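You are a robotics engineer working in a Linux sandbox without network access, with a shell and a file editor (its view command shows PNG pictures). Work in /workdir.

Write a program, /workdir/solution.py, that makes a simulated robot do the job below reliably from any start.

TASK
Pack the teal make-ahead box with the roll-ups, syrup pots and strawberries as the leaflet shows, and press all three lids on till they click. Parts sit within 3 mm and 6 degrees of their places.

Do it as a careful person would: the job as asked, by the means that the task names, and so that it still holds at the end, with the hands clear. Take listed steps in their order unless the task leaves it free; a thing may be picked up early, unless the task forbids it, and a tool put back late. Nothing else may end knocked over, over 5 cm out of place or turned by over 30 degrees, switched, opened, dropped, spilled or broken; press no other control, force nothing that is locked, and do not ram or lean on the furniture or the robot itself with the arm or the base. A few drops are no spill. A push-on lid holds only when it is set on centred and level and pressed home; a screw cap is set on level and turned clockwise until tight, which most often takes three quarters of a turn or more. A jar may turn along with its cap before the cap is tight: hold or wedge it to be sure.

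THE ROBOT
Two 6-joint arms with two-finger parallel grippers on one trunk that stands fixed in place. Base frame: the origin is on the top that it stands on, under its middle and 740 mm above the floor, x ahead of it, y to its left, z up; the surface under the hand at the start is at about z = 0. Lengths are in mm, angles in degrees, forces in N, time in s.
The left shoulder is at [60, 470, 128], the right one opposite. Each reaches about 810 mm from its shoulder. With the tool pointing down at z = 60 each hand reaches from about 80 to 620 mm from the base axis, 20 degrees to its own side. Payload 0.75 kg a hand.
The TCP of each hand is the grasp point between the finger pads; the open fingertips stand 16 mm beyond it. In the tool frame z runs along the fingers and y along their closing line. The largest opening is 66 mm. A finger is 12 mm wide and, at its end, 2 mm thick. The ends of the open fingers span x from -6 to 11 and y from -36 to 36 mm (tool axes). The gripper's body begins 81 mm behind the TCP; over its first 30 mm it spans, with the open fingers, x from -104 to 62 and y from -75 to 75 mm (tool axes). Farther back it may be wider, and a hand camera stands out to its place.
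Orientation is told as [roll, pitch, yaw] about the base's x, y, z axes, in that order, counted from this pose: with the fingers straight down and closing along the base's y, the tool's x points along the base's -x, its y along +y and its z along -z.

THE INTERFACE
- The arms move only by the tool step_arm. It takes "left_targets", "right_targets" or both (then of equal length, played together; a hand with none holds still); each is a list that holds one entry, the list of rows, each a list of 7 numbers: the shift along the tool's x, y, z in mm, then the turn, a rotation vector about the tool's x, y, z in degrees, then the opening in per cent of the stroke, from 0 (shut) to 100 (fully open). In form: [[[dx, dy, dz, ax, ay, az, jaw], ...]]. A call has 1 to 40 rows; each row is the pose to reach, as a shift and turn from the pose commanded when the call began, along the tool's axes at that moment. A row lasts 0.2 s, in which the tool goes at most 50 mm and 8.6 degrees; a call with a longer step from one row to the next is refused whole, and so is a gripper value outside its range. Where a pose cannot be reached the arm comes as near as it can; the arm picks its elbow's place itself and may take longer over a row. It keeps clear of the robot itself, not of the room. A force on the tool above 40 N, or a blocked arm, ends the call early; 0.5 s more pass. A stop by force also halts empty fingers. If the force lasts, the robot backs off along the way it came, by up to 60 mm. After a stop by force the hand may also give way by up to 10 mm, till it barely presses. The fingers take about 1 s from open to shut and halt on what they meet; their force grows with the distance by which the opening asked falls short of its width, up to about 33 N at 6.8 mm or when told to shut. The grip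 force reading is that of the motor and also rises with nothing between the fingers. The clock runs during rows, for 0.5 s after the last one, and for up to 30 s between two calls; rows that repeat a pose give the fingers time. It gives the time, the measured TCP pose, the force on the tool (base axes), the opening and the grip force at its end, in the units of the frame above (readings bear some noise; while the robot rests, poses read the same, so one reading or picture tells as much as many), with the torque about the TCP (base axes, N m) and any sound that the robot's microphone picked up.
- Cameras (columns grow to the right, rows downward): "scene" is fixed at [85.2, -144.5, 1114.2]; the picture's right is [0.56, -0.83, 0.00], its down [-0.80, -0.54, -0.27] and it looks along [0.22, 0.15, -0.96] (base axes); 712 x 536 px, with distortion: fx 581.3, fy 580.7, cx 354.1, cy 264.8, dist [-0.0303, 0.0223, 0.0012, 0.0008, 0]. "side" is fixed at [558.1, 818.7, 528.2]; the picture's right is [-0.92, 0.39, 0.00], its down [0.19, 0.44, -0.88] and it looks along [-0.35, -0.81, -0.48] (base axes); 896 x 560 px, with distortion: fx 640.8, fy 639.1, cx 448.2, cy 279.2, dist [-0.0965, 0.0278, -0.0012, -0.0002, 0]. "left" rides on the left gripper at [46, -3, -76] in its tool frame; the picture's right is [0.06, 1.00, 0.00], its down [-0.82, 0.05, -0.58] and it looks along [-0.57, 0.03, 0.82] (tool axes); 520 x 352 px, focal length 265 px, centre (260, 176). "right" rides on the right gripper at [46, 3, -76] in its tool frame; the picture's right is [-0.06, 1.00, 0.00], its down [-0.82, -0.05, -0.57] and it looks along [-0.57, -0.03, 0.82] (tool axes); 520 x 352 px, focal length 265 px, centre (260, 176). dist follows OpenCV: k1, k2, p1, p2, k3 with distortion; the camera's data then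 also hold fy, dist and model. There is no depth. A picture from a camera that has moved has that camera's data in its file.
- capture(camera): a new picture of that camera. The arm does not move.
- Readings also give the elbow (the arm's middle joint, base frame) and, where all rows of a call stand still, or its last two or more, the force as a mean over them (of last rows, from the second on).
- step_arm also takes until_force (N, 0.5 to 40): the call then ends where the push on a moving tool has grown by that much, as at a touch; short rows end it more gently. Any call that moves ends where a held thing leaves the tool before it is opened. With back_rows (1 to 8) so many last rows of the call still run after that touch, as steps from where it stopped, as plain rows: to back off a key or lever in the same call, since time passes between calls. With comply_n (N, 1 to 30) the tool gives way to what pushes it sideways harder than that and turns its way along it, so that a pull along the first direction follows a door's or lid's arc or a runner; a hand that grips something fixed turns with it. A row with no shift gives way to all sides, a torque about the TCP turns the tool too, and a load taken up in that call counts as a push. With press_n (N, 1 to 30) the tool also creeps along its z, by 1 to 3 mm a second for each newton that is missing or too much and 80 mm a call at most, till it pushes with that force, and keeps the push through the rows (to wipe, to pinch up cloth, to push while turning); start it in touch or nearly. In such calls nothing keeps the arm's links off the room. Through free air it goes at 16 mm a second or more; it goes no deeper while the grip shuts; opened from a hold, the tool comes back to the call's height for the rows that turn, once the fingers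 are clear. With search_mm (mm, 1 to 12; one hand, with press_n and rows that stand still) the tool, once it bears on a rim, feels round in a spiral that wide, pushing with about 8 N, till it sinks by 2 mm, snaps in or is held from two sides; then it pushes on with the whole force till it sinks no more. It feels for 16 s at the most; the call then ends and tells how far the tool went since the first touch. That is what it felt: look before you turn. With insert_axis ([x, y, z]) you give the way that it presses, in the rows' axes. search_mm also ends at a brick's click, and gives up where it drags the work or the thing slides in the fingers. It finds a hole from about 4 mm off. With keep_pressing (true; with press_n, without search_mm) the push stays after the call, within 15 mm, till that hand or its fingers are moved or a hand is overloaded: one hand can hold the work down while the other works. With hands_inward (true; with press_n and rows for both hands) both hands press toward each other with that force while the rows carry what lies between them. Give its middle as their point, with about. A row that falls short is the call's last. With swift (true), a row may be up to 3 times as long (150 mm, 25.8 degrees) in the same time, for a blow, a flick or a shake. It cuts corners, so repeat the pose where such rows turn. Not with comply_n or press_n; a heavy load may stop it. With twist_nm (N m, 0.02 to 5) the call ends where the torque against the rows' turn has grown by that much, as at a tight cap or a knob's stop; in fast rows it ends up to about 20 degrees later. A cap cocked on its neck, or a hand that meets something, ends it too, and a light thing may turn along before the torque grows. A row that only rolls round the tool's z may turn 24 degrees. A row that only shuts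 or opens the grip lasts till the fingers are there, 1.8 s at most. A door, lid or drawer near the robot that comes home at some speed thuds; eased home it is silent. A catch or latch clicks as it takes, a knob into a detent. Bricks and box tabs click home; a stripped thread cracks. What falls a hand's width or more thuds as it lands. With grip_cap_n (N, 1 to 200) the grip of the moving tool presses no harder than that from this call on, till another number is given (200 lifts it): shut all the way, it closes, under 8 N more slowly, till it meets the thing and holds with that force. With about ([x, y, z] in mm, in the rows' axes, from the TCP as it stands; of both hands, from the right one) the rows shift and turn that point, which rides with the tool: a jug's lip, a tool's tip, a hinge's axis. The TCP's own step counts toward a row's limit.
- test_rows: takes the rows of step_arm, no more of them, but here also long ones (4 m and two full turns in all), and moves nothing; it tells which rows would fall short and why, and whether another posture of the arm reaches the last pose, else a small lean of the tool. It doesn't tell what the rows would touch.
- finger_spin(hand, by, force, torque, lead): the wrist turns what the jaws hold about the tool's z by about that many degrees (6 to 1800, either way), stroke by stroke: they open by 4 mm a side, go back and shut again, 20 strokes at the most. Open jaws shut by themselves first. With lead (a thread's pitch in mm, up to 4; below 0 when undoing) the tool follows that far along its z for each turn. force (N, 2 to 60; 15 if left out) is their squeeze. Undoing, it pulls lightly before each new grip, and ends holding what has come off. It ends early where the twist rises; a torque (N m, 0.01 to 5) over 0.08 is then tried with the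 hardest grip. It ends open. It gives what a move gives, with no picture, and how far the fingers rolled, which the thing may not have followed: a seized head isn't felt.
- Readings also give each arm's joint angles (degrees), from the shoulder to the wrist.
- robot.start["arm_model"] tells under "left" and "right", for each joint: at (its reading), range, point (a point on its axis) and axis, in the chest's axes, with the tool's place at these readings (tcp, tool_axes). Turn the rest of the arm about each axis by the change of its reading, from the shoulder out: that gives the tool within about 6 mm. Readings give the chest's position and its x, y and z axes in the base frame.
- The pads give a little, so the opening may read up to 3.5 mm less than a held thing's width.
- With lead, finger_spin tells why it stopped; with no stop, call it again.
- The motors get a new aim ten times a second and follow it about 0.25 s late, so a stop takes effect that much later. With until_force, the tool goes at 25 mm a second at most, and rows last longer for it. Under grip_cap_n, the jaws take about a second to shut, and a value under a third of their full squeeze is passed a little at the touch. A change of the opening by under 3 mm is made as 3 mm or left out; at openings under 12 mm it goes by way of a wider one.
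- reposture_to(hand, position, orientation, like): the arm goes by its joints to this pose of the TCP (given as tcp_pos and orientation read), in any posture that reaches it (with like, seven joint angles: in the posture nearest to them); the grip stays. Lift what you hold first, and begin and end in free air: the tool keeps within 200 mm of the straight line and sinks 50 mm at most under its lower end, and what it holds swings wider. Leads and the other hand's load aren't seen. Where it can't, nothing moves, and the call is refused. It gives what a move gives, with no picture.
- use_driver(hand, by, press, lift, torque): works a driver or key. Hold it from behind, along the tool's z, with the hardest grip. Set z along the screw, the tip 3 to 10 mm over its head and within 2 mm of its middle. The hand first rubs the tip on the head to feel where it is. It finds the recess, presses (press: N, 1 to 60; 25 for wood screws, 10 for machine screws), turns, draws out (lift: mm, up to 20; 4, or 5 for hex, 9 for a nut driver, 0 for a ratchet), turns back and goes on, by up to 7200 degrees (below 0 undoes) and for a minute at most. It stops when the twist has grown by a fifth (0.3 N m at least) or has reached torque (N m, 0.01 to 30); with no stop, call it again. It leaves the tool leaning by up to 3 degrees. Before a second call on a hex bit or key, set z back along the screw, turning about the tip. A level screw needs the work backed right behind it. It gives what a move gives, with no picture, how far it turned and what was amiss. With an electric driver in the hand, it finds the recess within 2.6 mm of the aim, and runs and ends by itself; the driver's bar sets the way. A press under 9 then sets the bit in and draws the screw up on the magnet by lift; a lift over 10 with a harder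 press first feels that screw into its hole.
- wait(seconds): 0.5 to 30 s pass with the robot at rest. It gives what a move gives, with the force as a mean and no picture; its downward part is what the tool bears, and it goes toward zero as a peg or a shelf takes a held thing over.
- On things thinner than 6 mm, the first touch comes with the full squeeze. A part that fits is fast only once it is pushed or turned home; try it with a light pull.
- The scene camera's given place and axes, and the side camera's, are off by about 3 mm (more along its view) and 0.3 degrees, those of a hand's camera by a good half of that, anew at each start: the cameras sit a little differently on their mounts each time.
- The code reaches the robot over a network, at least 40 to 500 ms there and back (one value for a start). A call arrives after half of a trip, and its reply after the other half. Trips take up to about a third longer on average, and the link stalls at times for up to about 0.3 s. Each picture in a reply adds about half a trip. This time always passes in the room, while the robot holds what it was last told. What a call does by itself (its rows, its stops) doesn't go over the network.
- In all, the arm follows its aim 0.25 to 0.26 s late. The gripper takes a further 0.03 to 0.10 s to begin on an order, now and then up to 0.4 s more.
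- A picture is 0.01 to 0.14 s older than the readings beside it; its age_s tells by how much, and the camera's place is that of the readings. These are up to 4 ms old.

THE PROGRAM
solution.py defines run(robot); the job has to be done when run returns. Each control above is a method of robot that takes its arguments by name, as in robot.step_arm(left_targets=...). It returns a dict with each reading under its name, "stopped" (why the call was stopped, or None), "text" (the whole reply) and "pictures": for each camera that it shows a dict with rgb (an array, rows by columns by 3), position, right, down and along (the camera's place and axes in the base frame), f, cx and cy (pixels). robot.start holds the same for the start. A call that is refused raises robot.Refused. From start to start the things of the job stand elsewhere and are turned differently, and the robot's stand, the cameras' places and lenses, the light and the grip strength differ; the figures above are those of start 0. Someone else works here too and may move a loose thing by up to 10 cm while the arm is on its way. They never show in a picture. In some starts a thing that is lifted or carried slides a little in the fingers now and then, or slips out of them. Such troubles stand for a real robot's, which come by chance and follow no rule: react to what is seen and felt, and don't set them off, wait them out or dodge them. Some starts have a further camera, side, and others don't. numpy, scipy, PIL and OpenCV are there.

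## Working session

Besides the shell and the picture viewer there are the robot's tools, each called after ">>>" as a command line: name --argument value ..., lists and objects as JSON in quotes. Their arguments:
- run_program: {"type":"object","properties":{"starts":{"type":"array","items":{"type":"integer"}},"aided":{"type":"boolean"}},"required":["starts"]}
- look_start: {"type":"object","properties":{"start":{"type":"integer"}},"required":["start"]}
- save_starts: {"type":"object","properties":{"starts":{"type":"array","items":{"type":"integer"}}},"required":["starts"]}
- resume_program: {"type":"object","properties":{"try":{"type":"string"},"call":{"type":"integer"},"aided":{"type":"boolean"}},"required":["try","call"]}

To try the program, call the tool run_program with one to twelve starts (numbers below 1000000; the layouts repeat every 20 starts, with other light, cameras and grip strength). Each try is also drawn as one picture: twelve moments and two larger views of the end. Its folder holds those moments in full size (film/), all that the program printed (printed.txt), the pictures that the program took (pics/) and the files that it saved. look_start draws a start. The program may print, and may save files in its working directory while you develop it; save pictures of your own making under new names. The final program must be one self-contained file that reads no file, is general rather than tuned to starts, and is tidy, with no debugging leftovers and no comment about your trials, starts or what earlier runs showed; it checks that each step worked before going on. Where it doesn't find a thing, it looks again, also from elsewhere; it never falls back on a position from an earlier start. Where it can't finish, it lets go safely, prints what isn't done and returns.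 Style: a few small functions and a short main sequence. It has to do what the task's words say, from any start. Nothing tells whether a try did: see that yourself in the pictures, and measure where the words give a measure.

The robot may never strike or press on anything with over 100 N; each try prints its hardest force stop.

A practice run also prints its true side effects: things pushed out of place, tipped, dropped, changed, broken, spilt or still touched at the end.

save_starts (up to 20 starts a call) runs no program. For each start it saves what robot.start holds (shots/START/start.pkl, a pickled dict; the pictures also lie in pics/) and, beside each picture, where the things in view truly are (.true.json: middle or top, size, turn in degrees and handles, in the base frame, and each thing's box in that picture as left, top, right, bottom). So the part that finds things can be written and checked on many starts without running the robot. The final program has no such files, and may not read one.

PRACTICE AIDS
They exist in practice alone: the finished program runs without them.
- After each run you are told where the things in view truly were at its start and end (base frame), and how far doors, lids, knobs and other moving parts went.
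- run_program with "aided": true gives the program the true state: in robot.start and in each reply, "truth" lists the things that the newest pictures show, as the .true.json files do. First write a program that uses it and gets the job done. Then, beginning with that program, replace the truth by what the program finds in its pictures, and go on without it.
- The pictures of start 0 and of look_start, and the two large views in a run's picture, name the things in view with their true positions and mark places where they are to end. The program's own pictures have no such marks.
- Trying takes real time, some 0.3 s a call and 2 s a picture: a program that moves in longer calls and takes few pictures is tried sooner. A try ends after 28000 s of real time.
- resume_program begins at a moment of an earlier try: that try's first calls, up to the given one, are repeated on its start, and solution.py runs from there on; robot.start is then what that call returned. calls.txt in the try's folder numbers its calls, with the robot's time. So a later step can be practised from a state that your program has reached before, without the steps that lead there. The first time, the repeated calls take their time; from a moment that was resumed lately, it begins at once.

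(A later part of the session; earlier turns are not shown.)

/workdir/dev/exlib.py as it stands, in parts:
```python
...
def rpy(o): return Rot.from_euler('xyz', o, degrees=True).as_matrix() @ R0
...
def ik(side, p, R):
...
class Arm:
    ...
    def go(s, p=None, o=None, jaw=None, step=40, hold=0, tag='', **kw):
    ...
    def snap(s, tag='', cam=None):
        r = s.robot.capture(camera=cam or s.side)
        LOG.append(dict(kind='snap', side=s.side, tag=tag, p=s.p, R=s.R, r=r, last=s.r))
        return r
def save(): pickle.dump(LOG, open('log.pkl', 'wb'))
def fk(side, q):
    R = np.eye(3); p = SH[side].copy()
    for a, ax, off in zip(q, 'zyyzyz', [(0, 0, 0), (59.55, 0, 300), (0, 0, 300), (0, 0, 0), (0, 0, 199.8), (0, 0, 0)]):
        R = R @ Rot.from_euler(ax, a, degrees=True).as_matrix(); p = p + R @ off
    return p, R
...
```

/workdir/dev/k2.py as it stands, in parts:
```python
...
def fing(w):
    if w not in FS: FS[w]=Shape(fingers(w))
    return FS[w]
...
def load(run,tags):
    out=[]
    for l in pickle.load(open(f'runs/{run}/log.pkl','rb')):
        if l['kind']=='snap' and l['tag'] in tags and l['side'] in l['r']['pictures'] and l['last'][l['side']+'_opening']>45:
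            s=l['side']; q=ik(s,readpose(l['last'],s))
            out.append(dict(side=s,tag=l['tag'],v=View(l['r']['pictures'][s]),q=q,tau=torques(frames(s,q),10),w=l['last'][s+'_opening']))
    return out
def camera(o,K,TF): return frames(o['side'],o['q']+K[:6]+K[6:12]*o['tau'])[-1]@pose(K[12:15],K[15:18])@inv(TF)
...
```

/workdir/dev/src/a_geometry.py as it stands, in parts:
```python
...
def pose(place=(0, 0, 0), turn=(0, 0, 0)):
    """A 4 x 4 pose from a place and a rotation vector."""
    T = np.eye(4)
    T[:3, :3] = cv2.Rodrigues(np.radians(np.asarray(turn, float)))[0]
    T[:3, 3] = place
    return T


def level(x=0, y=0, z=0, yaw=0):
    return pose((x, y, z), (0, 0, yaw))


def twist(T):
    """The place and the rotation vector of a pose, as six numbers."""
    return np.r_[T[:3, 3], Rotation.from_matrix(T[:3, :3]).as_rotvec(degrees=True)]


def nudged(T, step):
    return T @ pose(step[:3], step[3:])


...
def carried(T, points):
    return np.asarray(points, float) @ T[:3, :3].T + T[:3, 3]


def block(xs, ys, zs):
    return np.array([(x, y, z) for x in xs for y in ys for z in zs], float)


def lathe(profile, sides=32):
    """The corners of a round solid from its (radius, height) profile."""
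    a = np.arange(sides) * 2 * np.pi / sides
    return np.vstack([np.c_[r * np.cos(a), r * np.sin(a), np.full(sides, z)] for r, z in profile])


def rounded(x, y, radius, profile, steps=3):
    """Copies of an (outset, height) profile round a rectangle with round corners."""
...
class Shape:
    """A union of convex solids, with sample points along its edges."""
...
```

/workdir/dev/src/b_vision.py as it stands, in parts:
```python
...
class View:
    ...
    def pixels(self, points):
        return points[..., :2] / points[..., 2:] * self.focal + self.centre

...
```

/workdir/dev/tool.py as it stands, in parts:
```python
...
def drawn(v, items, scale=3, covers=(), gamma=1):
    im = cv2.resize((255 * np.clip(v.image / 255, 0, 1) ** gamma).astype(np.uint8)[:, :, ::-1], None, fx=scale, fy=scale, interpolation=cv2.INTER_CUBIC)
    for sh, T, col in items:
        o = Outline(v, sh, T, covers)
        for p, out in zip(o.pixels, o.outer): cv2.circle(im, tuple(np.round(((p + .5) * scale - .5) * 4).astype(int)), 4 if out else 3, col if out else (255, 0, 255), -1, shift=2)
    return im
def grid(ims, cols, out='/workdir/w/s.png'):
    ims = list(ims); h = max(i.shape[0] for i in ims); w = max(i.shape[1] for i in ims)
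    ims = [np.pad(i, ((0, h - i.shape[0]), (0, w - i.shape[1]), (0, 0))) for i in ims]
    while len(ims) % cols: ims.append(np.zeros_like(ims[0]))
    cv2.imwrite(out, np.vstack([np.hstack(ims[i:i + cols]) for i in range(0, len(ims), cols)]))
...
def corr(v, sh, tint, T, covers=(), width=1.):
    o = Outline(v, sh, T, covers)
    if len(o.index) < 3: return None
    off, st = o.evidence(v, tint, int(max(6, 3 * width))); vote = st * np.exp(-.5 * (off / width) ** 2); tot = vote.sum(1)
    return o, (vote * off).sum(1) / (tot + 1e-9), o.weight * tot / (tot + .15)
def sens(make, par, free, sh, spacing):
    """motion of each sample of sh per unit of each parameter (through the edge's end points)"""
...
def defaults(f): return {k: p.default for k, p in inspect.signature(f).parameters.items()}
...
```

View /workdir/w/s.png

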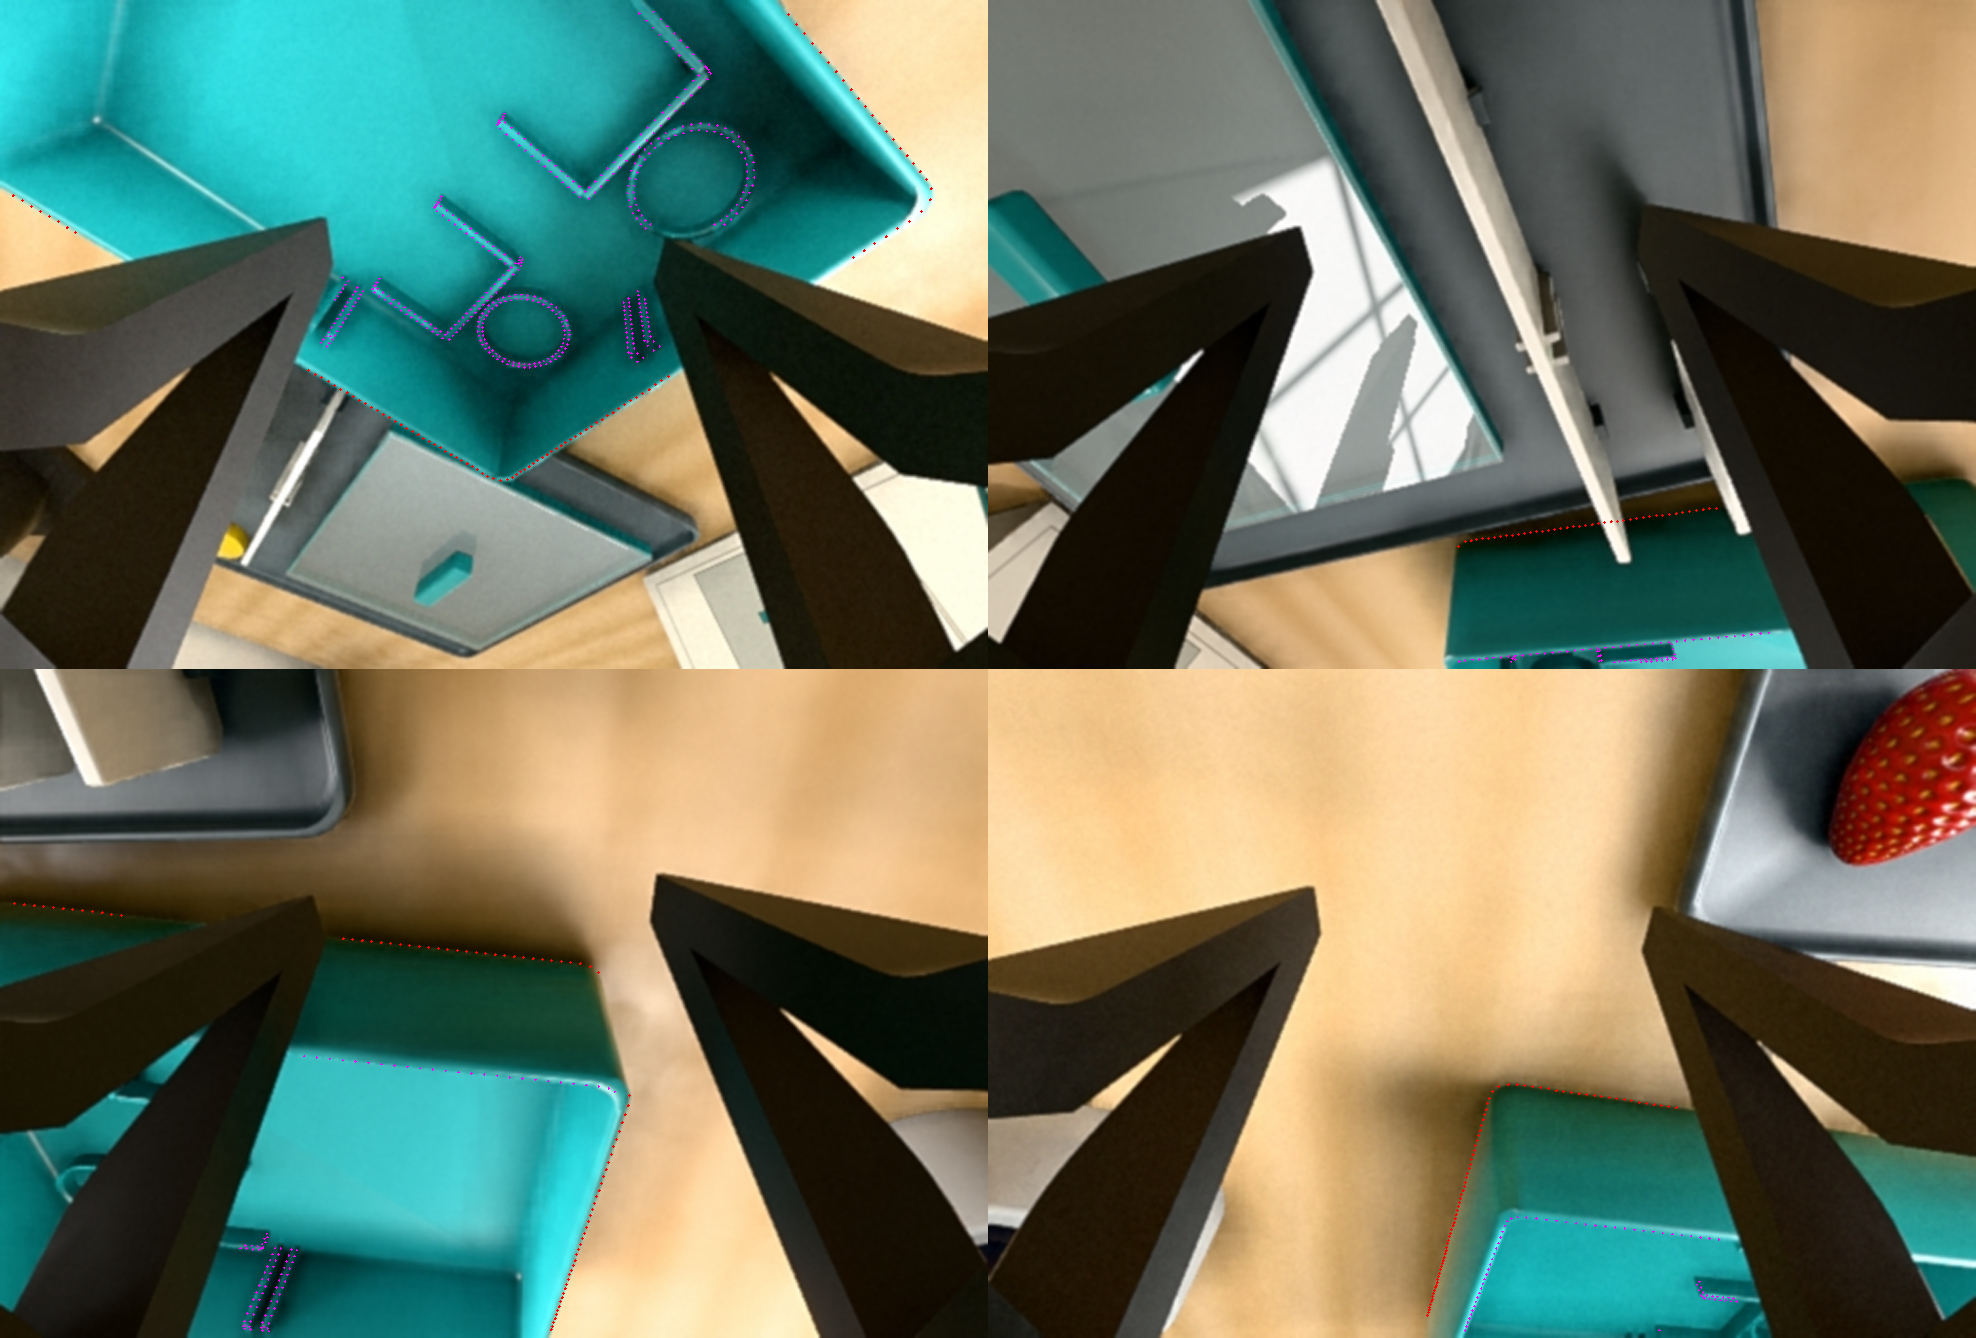

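```bash
cd /workdir && cat > dev/p1.py <<'E'
ARG=__import__('sys').argv[1:]; __import__('sys').argv[1:]=[]; exec(open('dev/k2.py').read())
x,bpar,TF=pickle.load(open('w/kin12.pkl','rb'))
O=load('005_start12',('box','rparts','lparts'))+load('006_start12',('fing',))
for o in O:
    o['C']=camera(o,x[3:21] if o['side']=='left' else x[21:],TF[o['side']]); o['cov']=[(fing(o['w']),TF[o['side']],1.)]
def chans(c): return np.moveaxis(c,-1,0)
def white(c): return np.log(c.min(-1)+20)
def warm(c): r,g,b=chans(c); return 2.5*(r-b)/(r+b+20)
def red(c): r,g,b=chans(c); return 2.5*(r-g)/(r+g+20)
def yellow(c): r,g,b=chans(c); return 2.5*(g-b)/(g+b+20)
def plate(a=50,t=2,h=46,cx=3,cz=3,r=.5):
    return np.array([(s*x,k*y,z) for s in(-1,1) for k in(-1,1) for x,y,z in((a-cx,t,0),(a,t,cz),(a,t,h))])
def short(a=50,t=2,h=46,cx=3,cz=3): return [plate(a,t,h,cx,cz)]
def long_(a=88.5,t=2,h=46,cx=3,cz=3,g=2.6,rt=2.8,ry=6,rz=36,z0=.2): return [plate(a,t,h,cx,cz)]+[block((s*g,s*(g+rt)),(-ry,ry),(z0,rz)) for s in(-1,1)]
def rack(a=54,b=86,t=3,fx=32,ft=2,h=40,r0=51,r1=53.8,ry0=10,ry1=84,rz=9,px=37,pw=3,pt=1.5,pz=11,p1=12,p2=43,p3=50,p4=81):
    S=[block((-a,a),(-b,b),(0,t)),block((-fx,fx),(-ft,ft),(1,h))]
    for s in(-1,1):
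        for k in(-1,1):
            S.append(block((s*r0,s*r1),(k*ry0,k*ry1),(1,rz)))
            S+=[block((s*px-pw,s*px+pw),(k*p-pt,k*p+pt),(1,pz)) for p in(p1,p2,p3,p4)]
    return S
def roll(a=47.5,r=12.7,e=2,f=2): return [lathe([(r-f,-a),(r,-a+e),(r,a-e),(r-f,a)])[:,[2,0,1]]+(0,0,13)]
def pot(r0=17,r1=20,r2=21,z1=29,h=33,ri=19.5,zs=24): return [lathe([(r0,0),(r1,z1+.5)]),lathe([(r2,z1),(r2,h)])]
def potlid(r=24,h=10,c=1,r0=24): return [lathe([(r0,0),(r,h-c),(r-c,h)])]
def berry(pitch=25,cx=0,cz=17,a0=6,a1=12,a2=15.5,a3=16.3,a4=15,a5=12.5,a6=9,a7=5,z0=-20,z7=21,z8=23):
    P=lathe([(a0,z0),(a1,-17),(a2,-11.5),(a3,-5),(a4,2),(a5,9),(a6,16),(a7,z7),(1.5,z8)],24)[:,[2,0,1]]
    return [carried(pose((cx,0,cz),(0,pitch,0)),P)]
def lid(a=118.5,b=96.5,h=12,t=2.5,hx=35,hy=6,hz=27,c=1.5):
    return [block((-a,a),(-b,b),(0,h)),np.vstack(rounded(hx,hy,2,[(0,h-1),(0,hz-c),(-c,hz)],2))]
def fitshape(views,T0,make,free,tint,par=None,covers=(),prior=(1,1,1,.2,.2,1),widths=(3,2,1.5,1,1,.8,.8,.8),local=(.3,.3,.3,.08,.08,.08),spacing=1.5):
    par=dict(par or defaults(make)); par0=dict(par); ng=len(free); Ts=[t.copy() for t in T0]; PL=inv(sig(*local))
    for width in widths:
        sh=Shape(make(**par),spacing); D=sens(make,par,free,sh,spacing); N=ng+6*len(Ts)
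        A=np.diag(np.r_[np.full(ng,1/9.),np.tile(1/np.square(prior),len(Ts))]); b=-A@np.r_[[par[f]-par0[f] for f in free],np.concatenate([twist(inv(a)@t) for a,t in zip(T0,Ts)])]; st=[]
        for o in views:
            for k,T in enumerate(Ts):
                cov=o['cov']+[(s,inv(o['C'])@t,1.) for s,t in covers]+[(sh,inv(o['C'])@t,1.) for j,t in enumerate(Ts) if j!=k]
                c=corr(o['v'],sh,tint,inv(o['C'])@T,cov,width)
                if c is None: continue
                ol,r,w=c; st.append((np.sqrt((w*r*r).sum()/(w.sum()+1e-9)),(w*ol.outer).sum()/((ol.weight*ol.outer).sum()+1e-9))); w=w/(15*width**2)
                Jg=np.zeros((len(r),N)); Jg[:,ng+6*k:ng+6*k+6]=J=ol.slopes
                for m,d in enumerate(D): Jg[:,m]=(J[:,:3]*d[ol.index]).sum(1)
                Hi=inv(J.T@(J*w[:,None])+PL); C=J.T@(Jg*w[:,None]); A+=Jg.T@(Jg*w[:,None])-C.T@Hi@C; b+=Jg.T@(w*r)-C.T@Hi@J.T@(w*r)
        d=np.linalg.solve(A,b)*1.3
        for f,dd in zip(free,d): par[f]+=dd
        Ts=[nudged(T,d[ng+6*k:ng+6*k+6]) for k,T in enumerate(Ts)]
    sd=np.sqrt(np.diag(inv(A)))
    print(make.__name__,', '.join(f'{f}={par[f]:.2f}({s:.2f})' for f,s in zip(free,sd)),'| rms,share',np.mean(st,0),[twist(inv(a)@t) for a,t in zip(T0,Ts)])
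    return par,Ts
def show(o,sh,Ts,scale=4,size=(160,120),covers=()):
    im=drawn(o['v'],[(sh,inv(o['C'])@T,(255,0,0)) for T in Ts],scale,o['cov']+[(s,inv(o['C'])@t,1.) for s,t in covers])
    c=o['v'].pixels(carried(inv(o['C'])@Ts[0],[0,0,15])); a=np.clip(c-np.array(size)/2,0,o['v'].size-size).astype(int)*scale
    return im[int(a[1]):int(a[1]+size[1]*scale),int(a[0]):int(a[0]+size[0]*scale)]
RP=[o for o in O if o['tag']=='rparts']; LP=[o for o in O if o['tag']=='lparts']
if ARG==['1']:
    ims=[]
    TL,TS=level(283,-260,4,-90),level(243,-225,4,-90)
    p,T=fitshape(RP[:9],[TS],short,'a t h cx cz'.split(),white,covers=[(Shape(long_()),TL)]); ims+=[show(RP[k],Shape(short(**p)),T,3,(220,140)) for k in(1,2,6)]
    p,T=fitshape(RP[:9],[TL],long_,'a t h cx cz g rt ry rz'.split(),white,covers=[(Shape(short()),TS)]); ims+=[show(RP[k],Shape(long_(**p)),T,3,(220,140)) for k in(2,5,8)]
    p,T=fitshape(RP[13:],[level(255,-425,4)],potlid,'r h c r0'.split(),yellow); ims+=[show(RP[k],Shape(potlid(**p)),T,3,(220,140)) for k in(13,14)]
    p,T=fitshape(RP[:14],[level(415,-315,4,-90)],lid,'a b h hx hy hz c'.split(),teal,covers=[(Shape(long_()),TL)]); ims+=[show(RP[k],Shape(lid(**p)),T,3,(220,140)) for k in(12,)]
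    ims+=[show(RP[k],Shape(lid(**p)),T,1.25,(520,336)) for k in(2,9,10)]
    grid(ims,3)
if ARG==['2']:
    ims=[]
    p,T=fitshape(LP[:6],[level(410,380,4,-90)],rack,list(defaults(rack)),warm,widths=(4,3,3,2,2,1.5,1,1,.8,.8,.8)); ims+=[show(LP[k],Shape(rack(**p)),T,2,(330,230)) for k in(1,3,4)]
    p,T=fitshape(LP[3:12],[level(xx,225,9,-90) for xx in(372,316,428,484)],roll,'a r e f'.split(),warm); ims+=[show(LP[k],Shape(roll(**p)),T,2,(330,230)) for k in(6,7,8)]
    p,T=fitshape(LP[8:],[level(253,yy,4.5,-90) for yy in(185,260)],berry,list(defaults(berry)),red,prior=(.3,.3,.3,.1,.1,2)); ims+=[show(LP[k],Shape(berry(**p)),T,4,(165,115)) for k in(9,10,11)]
    p,T=fitshape(LP[3:],[level(260,yy,4.5) for yy in(335,410)],pot,'r0 r1 r2 z1 h'.split(),white); ims+=[show(LP[k],Shape(pot(**p)),T,4,(165,115)) for k in(12,13,4)]
    grid(ims,3)
E
python dev/p1.py 1 && cp w/s.png w/s1.png; python dev/p1.py 2
```

```text
short a=49.81(0.13), t=2.08(0.04), h=45.07(0.23), cx=5.09(1.36), cz=4.91(1.56) | rms,share [0.38 0.76] [array([ 0.6 ,  0.92, -1.01, -0.3 ,  0.06,  0.31])]
long_ a=88.40(0.31), t=2.06(0.04), h=45.10(0.21), cx=4.28(2.31), cz=4.03(2.28), g=2.61(0.13), rt=2.92(0.19), ry=5.96(0.13), rz=36.69(0.51) | rms,share [0.43 0.77] [array([ 0.31,  1.14, -1.22, -0.41,  0.1 ,  0.27])]
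potlid r=24.05(0.22), h=9.81(1.02), c=0.31(1.30), r0=24.00(0.27) | rms,share [0.52 0.82] [array([ 1.13, -1.39, -0.3 ,  0.01,  0.  , -0.04])]
lid a=119.30(0.16), b=99.30(0.15), h=7.36(0.31), hx=35.57(0.25), hy=6.48(0.15), hz=24.42(0.35), c=3.01(0.55) | rms,share [0.54 0.59] [array([ 0.25,  4.08, -1.34, -0.06,  0.35,  0.38])]
rack a=54.44(0.11), b=86.34(0.16), t=0.42(0.19), fx=29.58(0.26), ft=1.60(0.09), h=37.49(0.30), r0=50.89(0.11), r1=50.97(0.11), ry0=12.02(0.37), ry1=80.94(0.47), rz=9.62(0.19), px=34.09(0.11), pw=2.85(0.09), pt=1.80(0.08), pz=12.15(0.26), p1=10.52(0.17), p2=41.72(0.18), p3=48.56(0.19), p4=79.82(0.20) | rms,share [0.51 0.78] [array([-1.73, -0.93,  0.45, -0.18, -0.28,  0.12])]
roll a=47.45(0.11), r=12.94(0.03), e=3.71(0.44), f=1.39(0.10) | rms,share [0.52 0.77] [array([-1.24, -0.83, -2.08,  0.01, -0.05,  0.14]), array([-1.05, -0.91, -1.76,  0.  , -0.12,  0.14]), array([-1.43, -0.78, -2.37,  0.01, -0.03,  0.23]), array([-1.5 , -0.69, -2.7 ,  0.01, -0.03,  0.24])]
berry pitch=24.44(1.20), cx=-1.85(0.38), cz=14.07(0.34), a0=5.37(2.83), a1=11.31(0.46), a2=15.65(0.23), a3=16.69(0.18), a4=15.15(0.21), a5=12.34(0.26), a6=7.74(0.34), a7=4.86(1.19), z0=-17.70(0.46), z7=20.34(1.42), z8=23.30(0.51) | rms,share [0.65 0.62] [array([-0.05, -0.29,  0.06,  0.01, -0.  , -0.22]), array([ 0.04, -0.21, -0.09,  0.  ,  0.  , -0.54])]
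pot r0=18.25(0.19), r1=21.29(0.10), r2=21.46(0.09), z1=32.55(0.34), h=32.30(0.43) | rms,share [0.55 0.53] [array([-1.06,  1.28, -0.57, -0.06,  0.  ,  0.04]), array([-1.05,  1.36, -0.48,  0.05, -0.12, -0.02])]
```

View /workdir/w/s1.png

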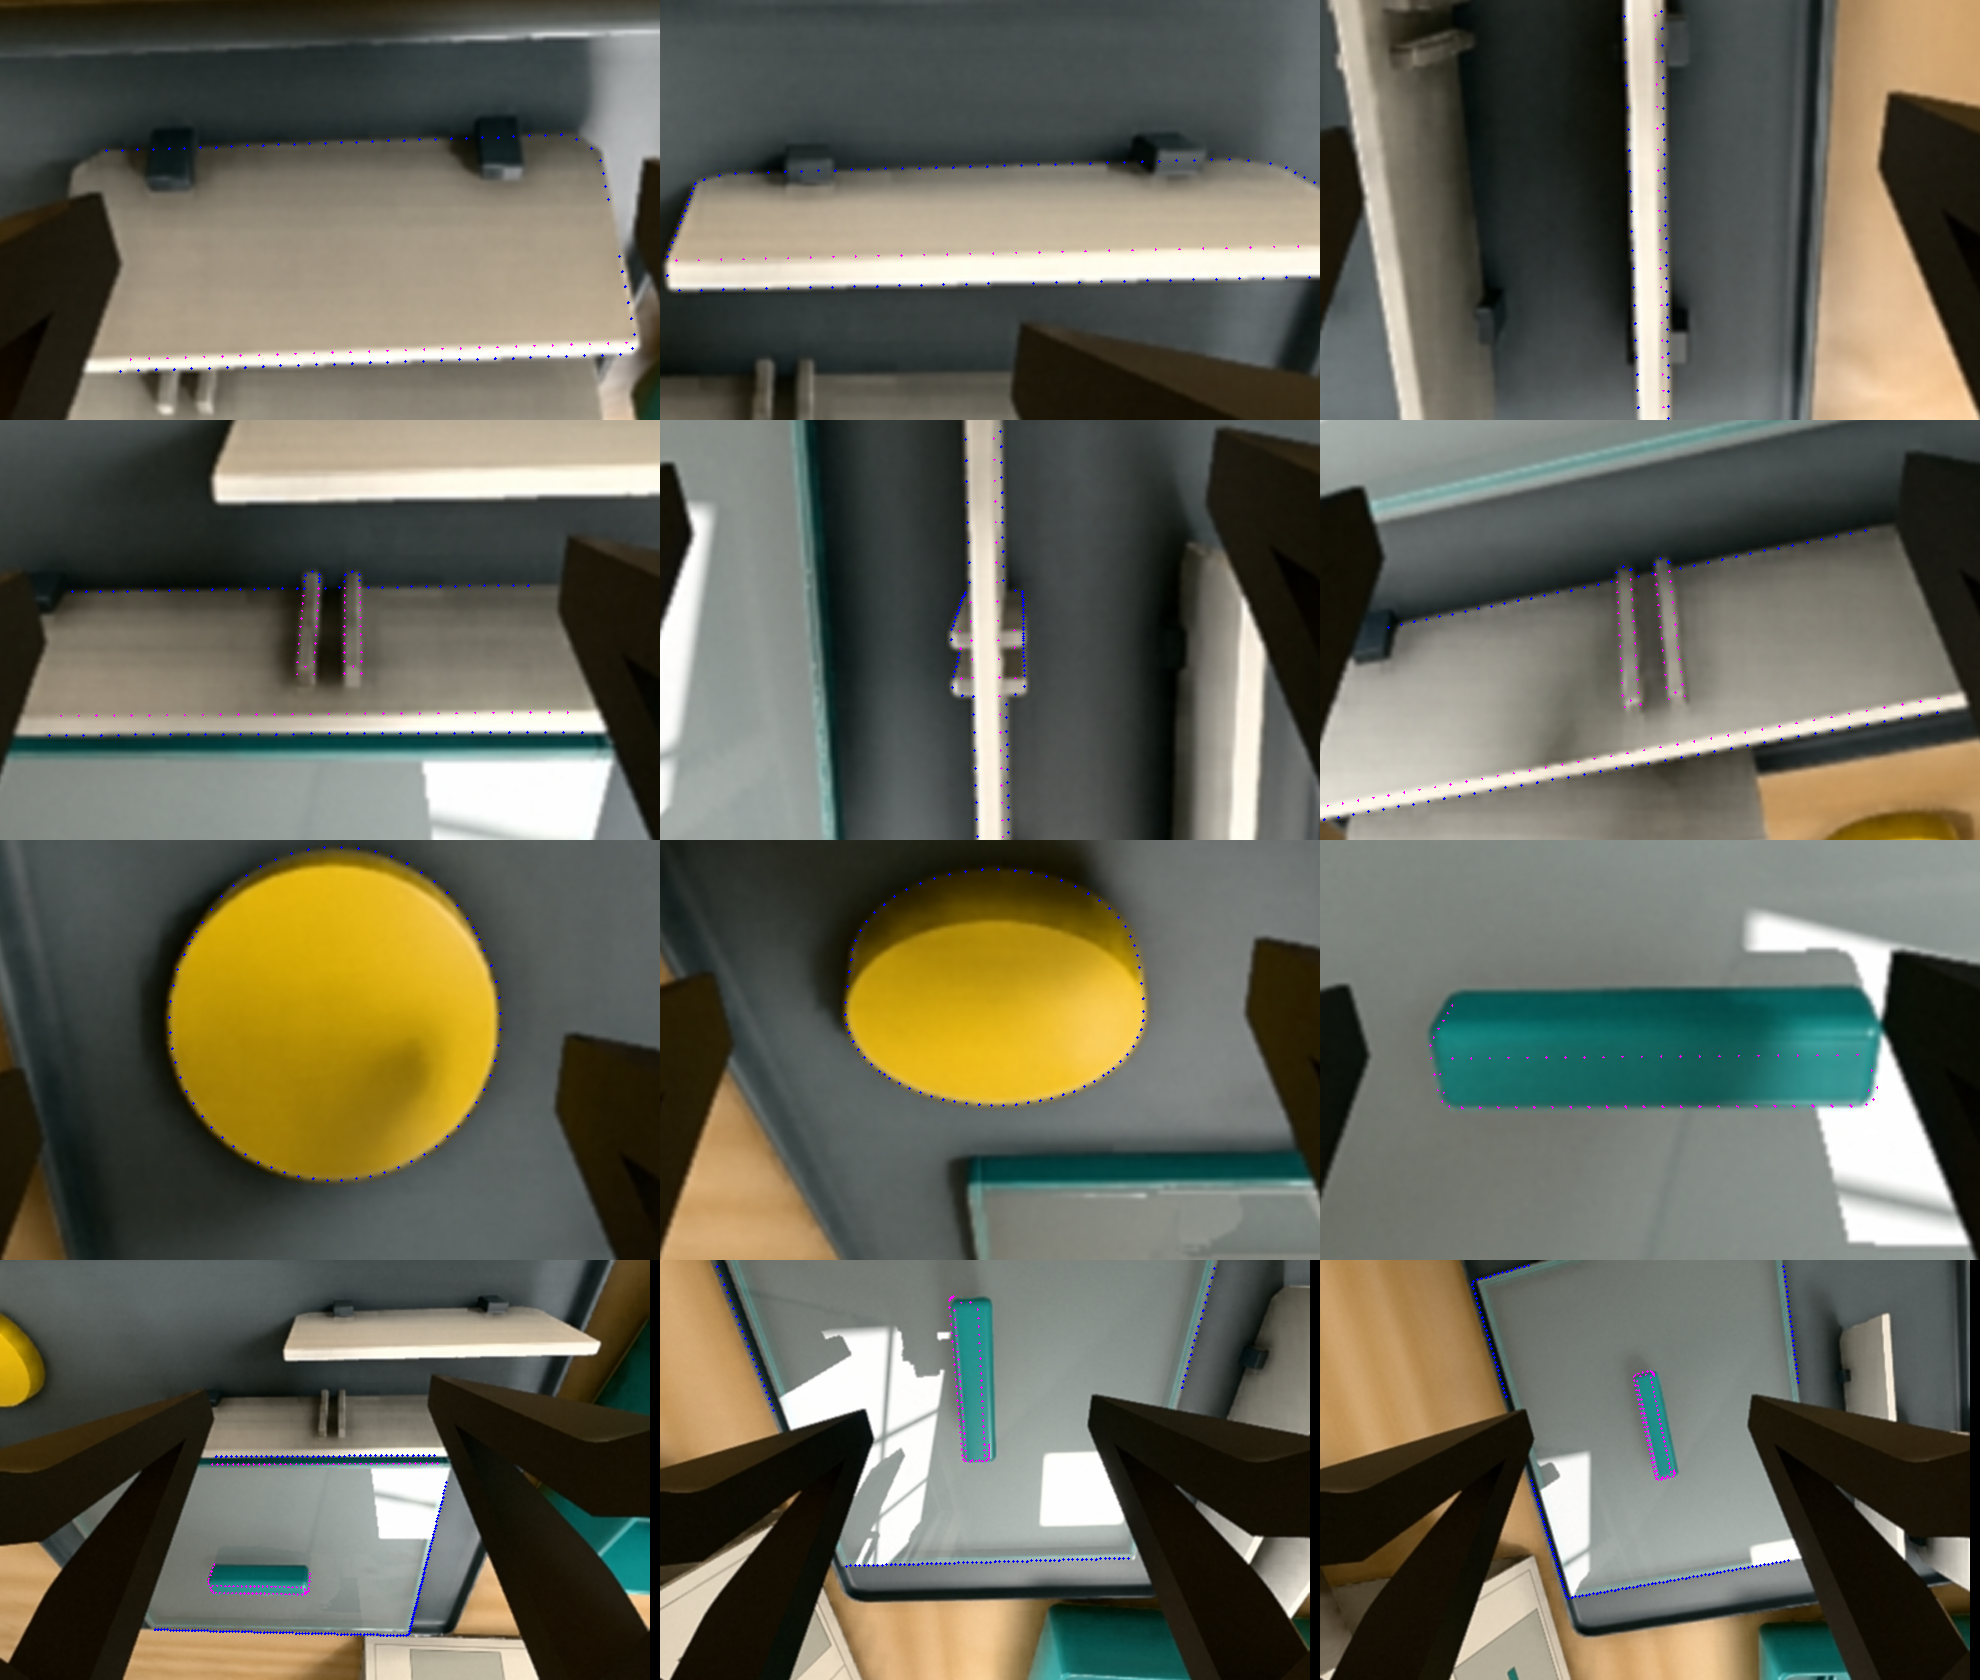

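View /workdir/w/s.png

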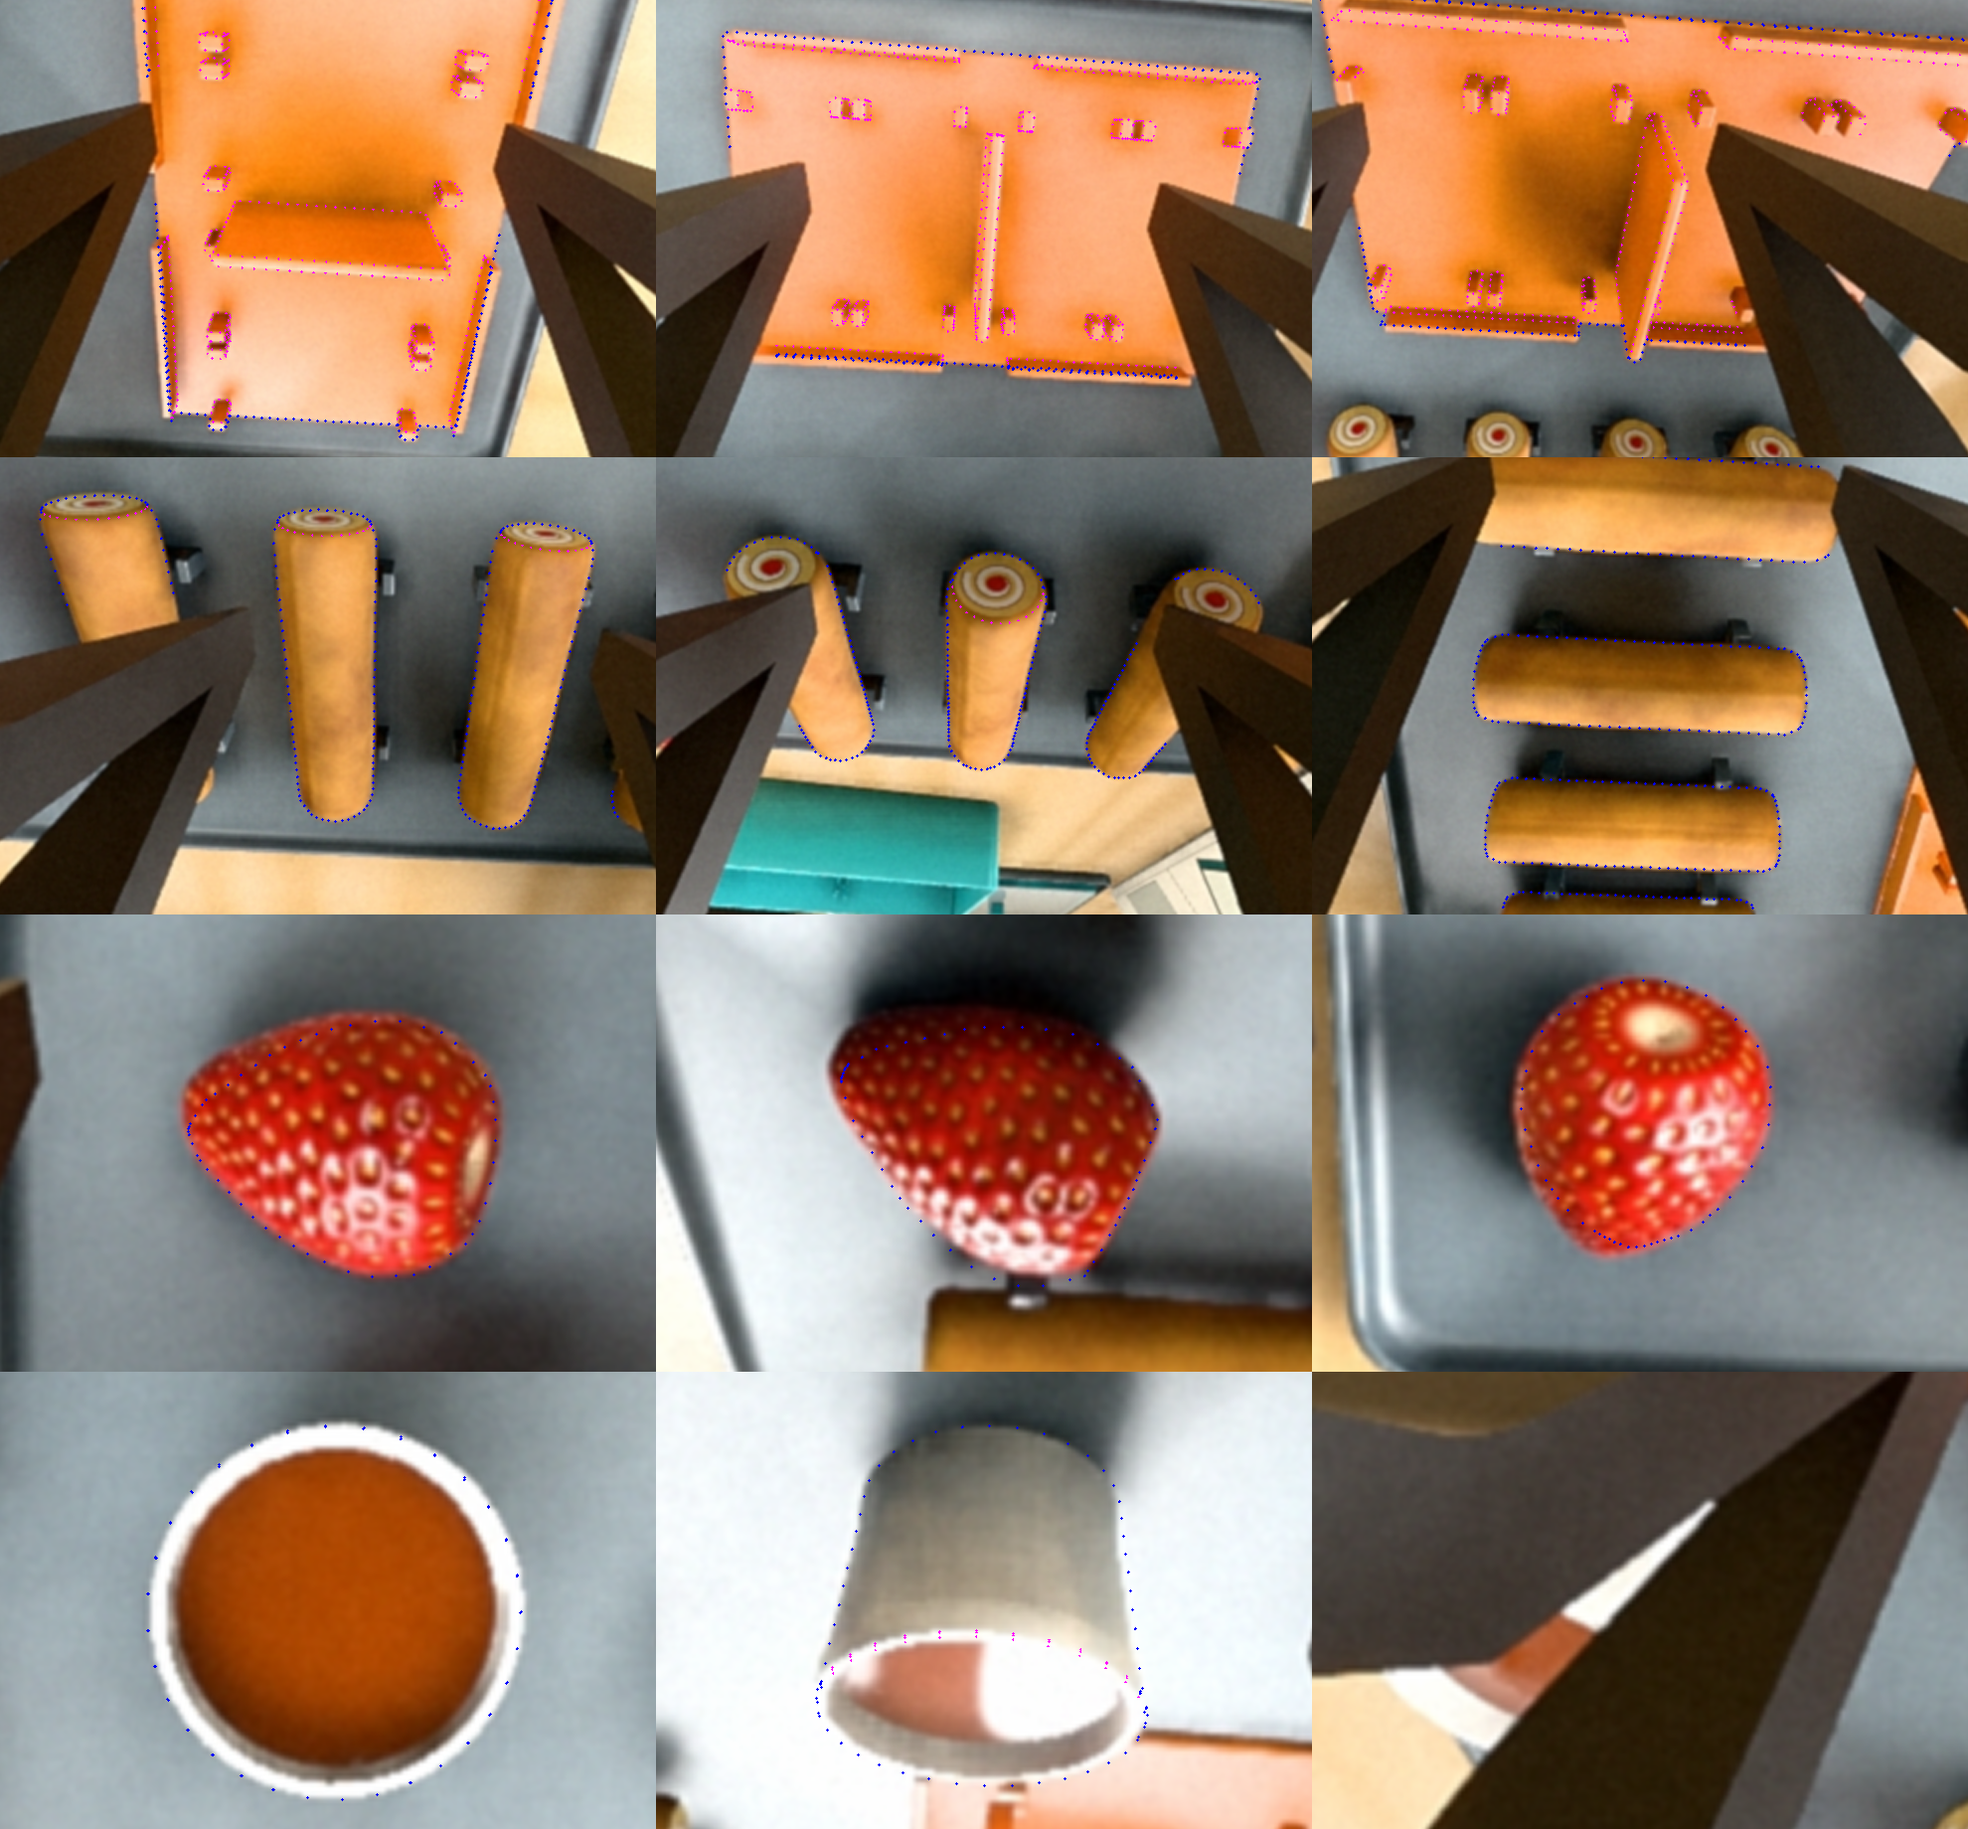

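```bash
cd /workdir && cat > dev/ex4.py <<'E'
def run(robot):
    L, R = Arm(robot, 'left'), Arm(robot, 'right')
    rng = np.random.default_rng(0)
    tr = robot.start['truth']; tr = tr['things'] if isinstance(tr, dict) else tr
    L.go([350, 400, 220], [0, 0, 0]); R.go([330, -300, 220], [0, 0, 0])
    def orbit(A, c, views, tag):
        for yaw, pitch, h, back in views:
            Rm = Rot.from_euler('z', yaw, degrees=True).as_matrix() @ rpy([0, pitch, 0])
            p = np.array(c, float) - Rm[:, 2] * h + Rm[:, 0] * back
            q, d = ik(A.side, p, Rm)
            if q is None or d > 595 or q[4] > 122 or abs(q[5]) > 170 or p[2] < 85: print('skip', tag, yaw); continue
            A.go(p, Rm, hold=1); A.snap(tag)
    box = [t for t in tr if t['name'] == 'make-ahead box'][0]['centre']
    for A, s in ((L, 1), (R, -1)):
        y0 = -60 * s
        orbit(A, [box[0] - 20, box[1] + 30 * s, 30], [(y0 + a, p, h, b) for a, p, h, b in ((0, 0, 160, 0), (60, 0, 130, 40), (120, 10, 160, 20), (60, -15, 120, 130), (0, -10, 110, 150), (-60, 0, 110, 120), (-120, 10, 150, 20), (-60, 15, 190, 0))], 'box')
        A.go([300, 330 * s, 220], [0, 0, 0])
    orbit(L, [253, 185, 20], [(a, p, 85, b) for a, p, b in ((60, 0, -10), (30, -25, 0), (0, 0, 40), (-30, -25, 0), (-60, 0, -30), (-90, -25, 0), (-120, 0, 30), (-150, -25, 0), (-180, 0, -20), (-200, -25, 0))], 'berry')
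    orbit(L, [260, 335, 25], [(a, p, 80, b) for a, p, b in ((-170, 0, 0), (-120, -20, 0), (-60, 0, 30), (0, 0, -30), (50, -20, 0))], 'pot')
    orbit(L, [410, 380, 20], [(a, p, 110, b) for a, p, b in ((60, 0, 20), (0, -20, 10), (0, 10, 0), (-45, 0, 30), (-90, -20, 20), (-90, 10, 0), (-140, 0, 30))], 'rack')
    L.go([300, 330, 220], [0, 0, 0])
    orbit(R, [415, -315, 20], [(a, p, h, b) for a, p, h, b in ((-60, 0, 150, 20), (0, -20, 90, 90), (0, 10, 170, 0), (45, 0, 100, 30), (90, -20, 90, 110), (90, 10, 170, 0), (90, 0, 75, -10), (140, 0, 130, 30), (180, 0, 90, 90))], 'lid')
    R.go([270, -30, 220], [0, 0, 0]); R.go([270, -30, 130])
    q0 = ik('right', np.array([270, -30, 110.]), rpy([0, 0, 0]))[0]
    for mode in ('one', 'slow', 'hold', 'force', 'tiny'):
        for k in range(10):
            R.go(*fk('right', q0 - [1.2, 2.5, 2, 1.2, 1.2, 1.2]), tag='up')
            if mode == 'one': R.go(*fk('right', q0), tag=mode)
            if mode == 'slow': R.go(*fk('right', q0), step=2, tag=mode)
            if mode == 'hold': R.go(*fk('right', q0), step=10, hold=15, tag=mode)
            if mode == 'force': R.go(*fk('right', q0), step=10, tag=mode, until_force=25)
            if mode == 'tiny':
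                for j in (.4, .3, .2, .1, 0): R.go(*fk('right', q0 - j), step=10, tag=mode if j == 0 else 'pre')
    save()
E
cat dev/exlib.py dev/ex4.py > solution.py; grep -A17 -E "^--- (3|4|5|8|11|13) " w/layouts.txt | grep -E "^---|box |rack|lid \[415|berry|pot \[" | cut -c1-70
```

```text
--- 3 ['scene', 'right', 'left', 'side'] [429.8, 332.0, 221.5] [352.2,
    garnish strawberry [253.0, 185.0, 21.0] -90.0 [43.0, 33.0, 32.0] 0
    garnish strawberry [253.0, 260.0, 21.0] -90.0 [43.0, 33.0, 32.0] 0
    make-ahead box [363.0, -5.0, 28.0] -92.0 [230.0, 186.0, 56.0] 0
    make-ahead box lid [415.0, -315.0, 18.0] -90.0 [237.0, 193.0, 27.0
    roll-up rack [410.0, 380.0, 24.0] -90.0 [108.0, 172.0, 40.0] 0
    syrup pot [239.0, 432.0, 21.0] -100.0 [42.0, 42.0, 33.0] 0
    syrup pot [260.0, 335.0, 21.0] -90.0 [42.0, 42.0, 33.0] 0
--- 4 ['scene', 'right', 'left', 'side'] [405.2, 323.1, 250.7] [287.9,
    garnish strawberry [253.0, 185.0, 21.0] -90.0 [43.0, 33.0, 32.0] 0
    garnish strawberry [253.0, 260.0, 21.0] -90.0 [43.0, 33.0, 32.0] 0
    make-ahead box [337.0, -18.0, 28.0] -92.0 [230.0, 186.0, 56.0] 0
    make-ahead box lid [415.0, -315.0, 18.0] -90.0 [237.0, 193.0, 27.0
    roll-up rack [399.0, 349.0, 25.0] -87.0 [108.0, 172.0, 40.0] 0
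    syrup pot [260.0, 335.0, 21.0] -90.0 [42.0, 42.0, 33.0] 0
    syrup pot [269.0, 432.0, 21.0] 171.0 [42.0, 42.0, 33.0] 0
--- 5 ['scene', 'right', 'left', 'side'] [342.3, 238.3, 222.3] [288.0,
    garnish strawberry [253.0, 185.0, 21.0] -90.0 [43.0, 33.0, 32.0] 0
    garnish strawberry [253.0, 260.0, 21.0] -90.0 [43.0, 33.0, 32.0] 0
    make-ahead box [294.0, -12.0, 28.0] -5.0 [230.0, 186.0, 56.0] 0
    make-ahead box lid [415.0, -315.0, 18.0] -90.0 [237.0, 193.0, 27.0
    roll-up rack [410.0, 380.0, 24.0] -90.0 [108.0, 172.0, 40.0] 0
    syrup pot [260.0, 335.0, 21.0] -90.0 [42.0, 42.0, 33.0] 0
    syrup pot [260.0, 410.0, 21.0] -90.0 [42.0, 42.0, 33.0] 0
--- 6 ['scene', 'right', 'left', 'side'] [412.9, 304.7, 221.1] [347.1,
--- 8 ['scene', 'right', 'left', 'side'] [308.0, 283.4, 297.6] [287.6,
    garnish strawberry [253.0, 185.0, 21.0] -90.0 [43.0, 33.0, 32.0] 0
    garnish strawberry [253.0, 260.0, 21.0] -90.0 [43.0, 33.0, 32.0] 0
    make-ahead box [363.0, -12.0, 28.0] -23.0 [230.0, 186.0, 56.0] 0
    make-ahead box lid [415.0, -315.0, 18.0] -90.0 [237.0, 193.0, 27.0
    roll-up rack [410.0, 380.0, 24.0] -90.0 [108.0, 172.0, 40.0] 0
    syrup pot [260.0, 335.0, 21.0] -90.0 [42.0, 42.0, 33.0] 0
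    syrup pot [260.0, 410.0, 21.0] -90.0 [42.0, 42.0, 33.0] 0
--- 9 ['scene', 'right', 'left', 'side'] [326.3, 378.2, 296.1] [395.6,
--- 11 ['scene', 'right', 'left', 'side'] [300.0, 291.8, 279.0] [346.3
    garnish strawberry [250.0, 275.0, 21.0] -89.0 [43.0, 33.0, 32.0] 0
    garnish strawberry [251.0, 201.0, 21.0] -89.0 [43.0, 33.0, 32.0] 0
    make-ahead box [372.0, -2.0, 28.0] -97.0 [230.0, 186.0, 56.0] 0
    make-ahead box lid [415.0, -315.0, 18.0] -90.0 [237.0, 193.0, 27.0
    roll-up rack [405.0, 398.0, 24.0] -89.0 [108.0, 172.0, 40.0] 0
    syrup pot [254.0, 426.0, 21.0] -89.0 [42.0, 42.0, 33.0] 0
    syrup pot [275.0, 364.0, 21.0] -61.0 [42.0, 42.0, 33.0] 0
--- 12 ['scene', 'right', 'left', 'side'] [358.7, 329.8, 244.3] [285.2
--- 13 ['scene', 'right', 'left', 'side'] [392.8, 323.8, 222.5] [287.9
    garnish strawberry [253.0, 185.0, 21.0] -90.0 [43.0, 33.0, 32.0] 0
    garnish strawberry [253.0, 260.0, 21.0] -90.0 [43.0, 33.0, 32.0] 0
    make-ahead box [271.0, -3.0, 28.0] 164.0 [230.0, 186.0, 56.0] 0
    make-ahead box lid [415.0, -315.0, 18.0] -90.0 [237.0, 193.0, 27.0
    roll-up rack [410.0, 380.0, 24.0] -90.0 [108.0, 172.0, 40.0] 0
    syrup pot [260.0, 335.0, 21.0] -90.0 [42.0, 42.0, 33.0] 0
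    syrup pot [260.0, 410.0, 21.0] -90.0 [42.0, 42.0, 33.0] 0
--- 14 ['scene', 'right', 'left', 'side'] [294.0, 433.9, 298.5] [395.8
```

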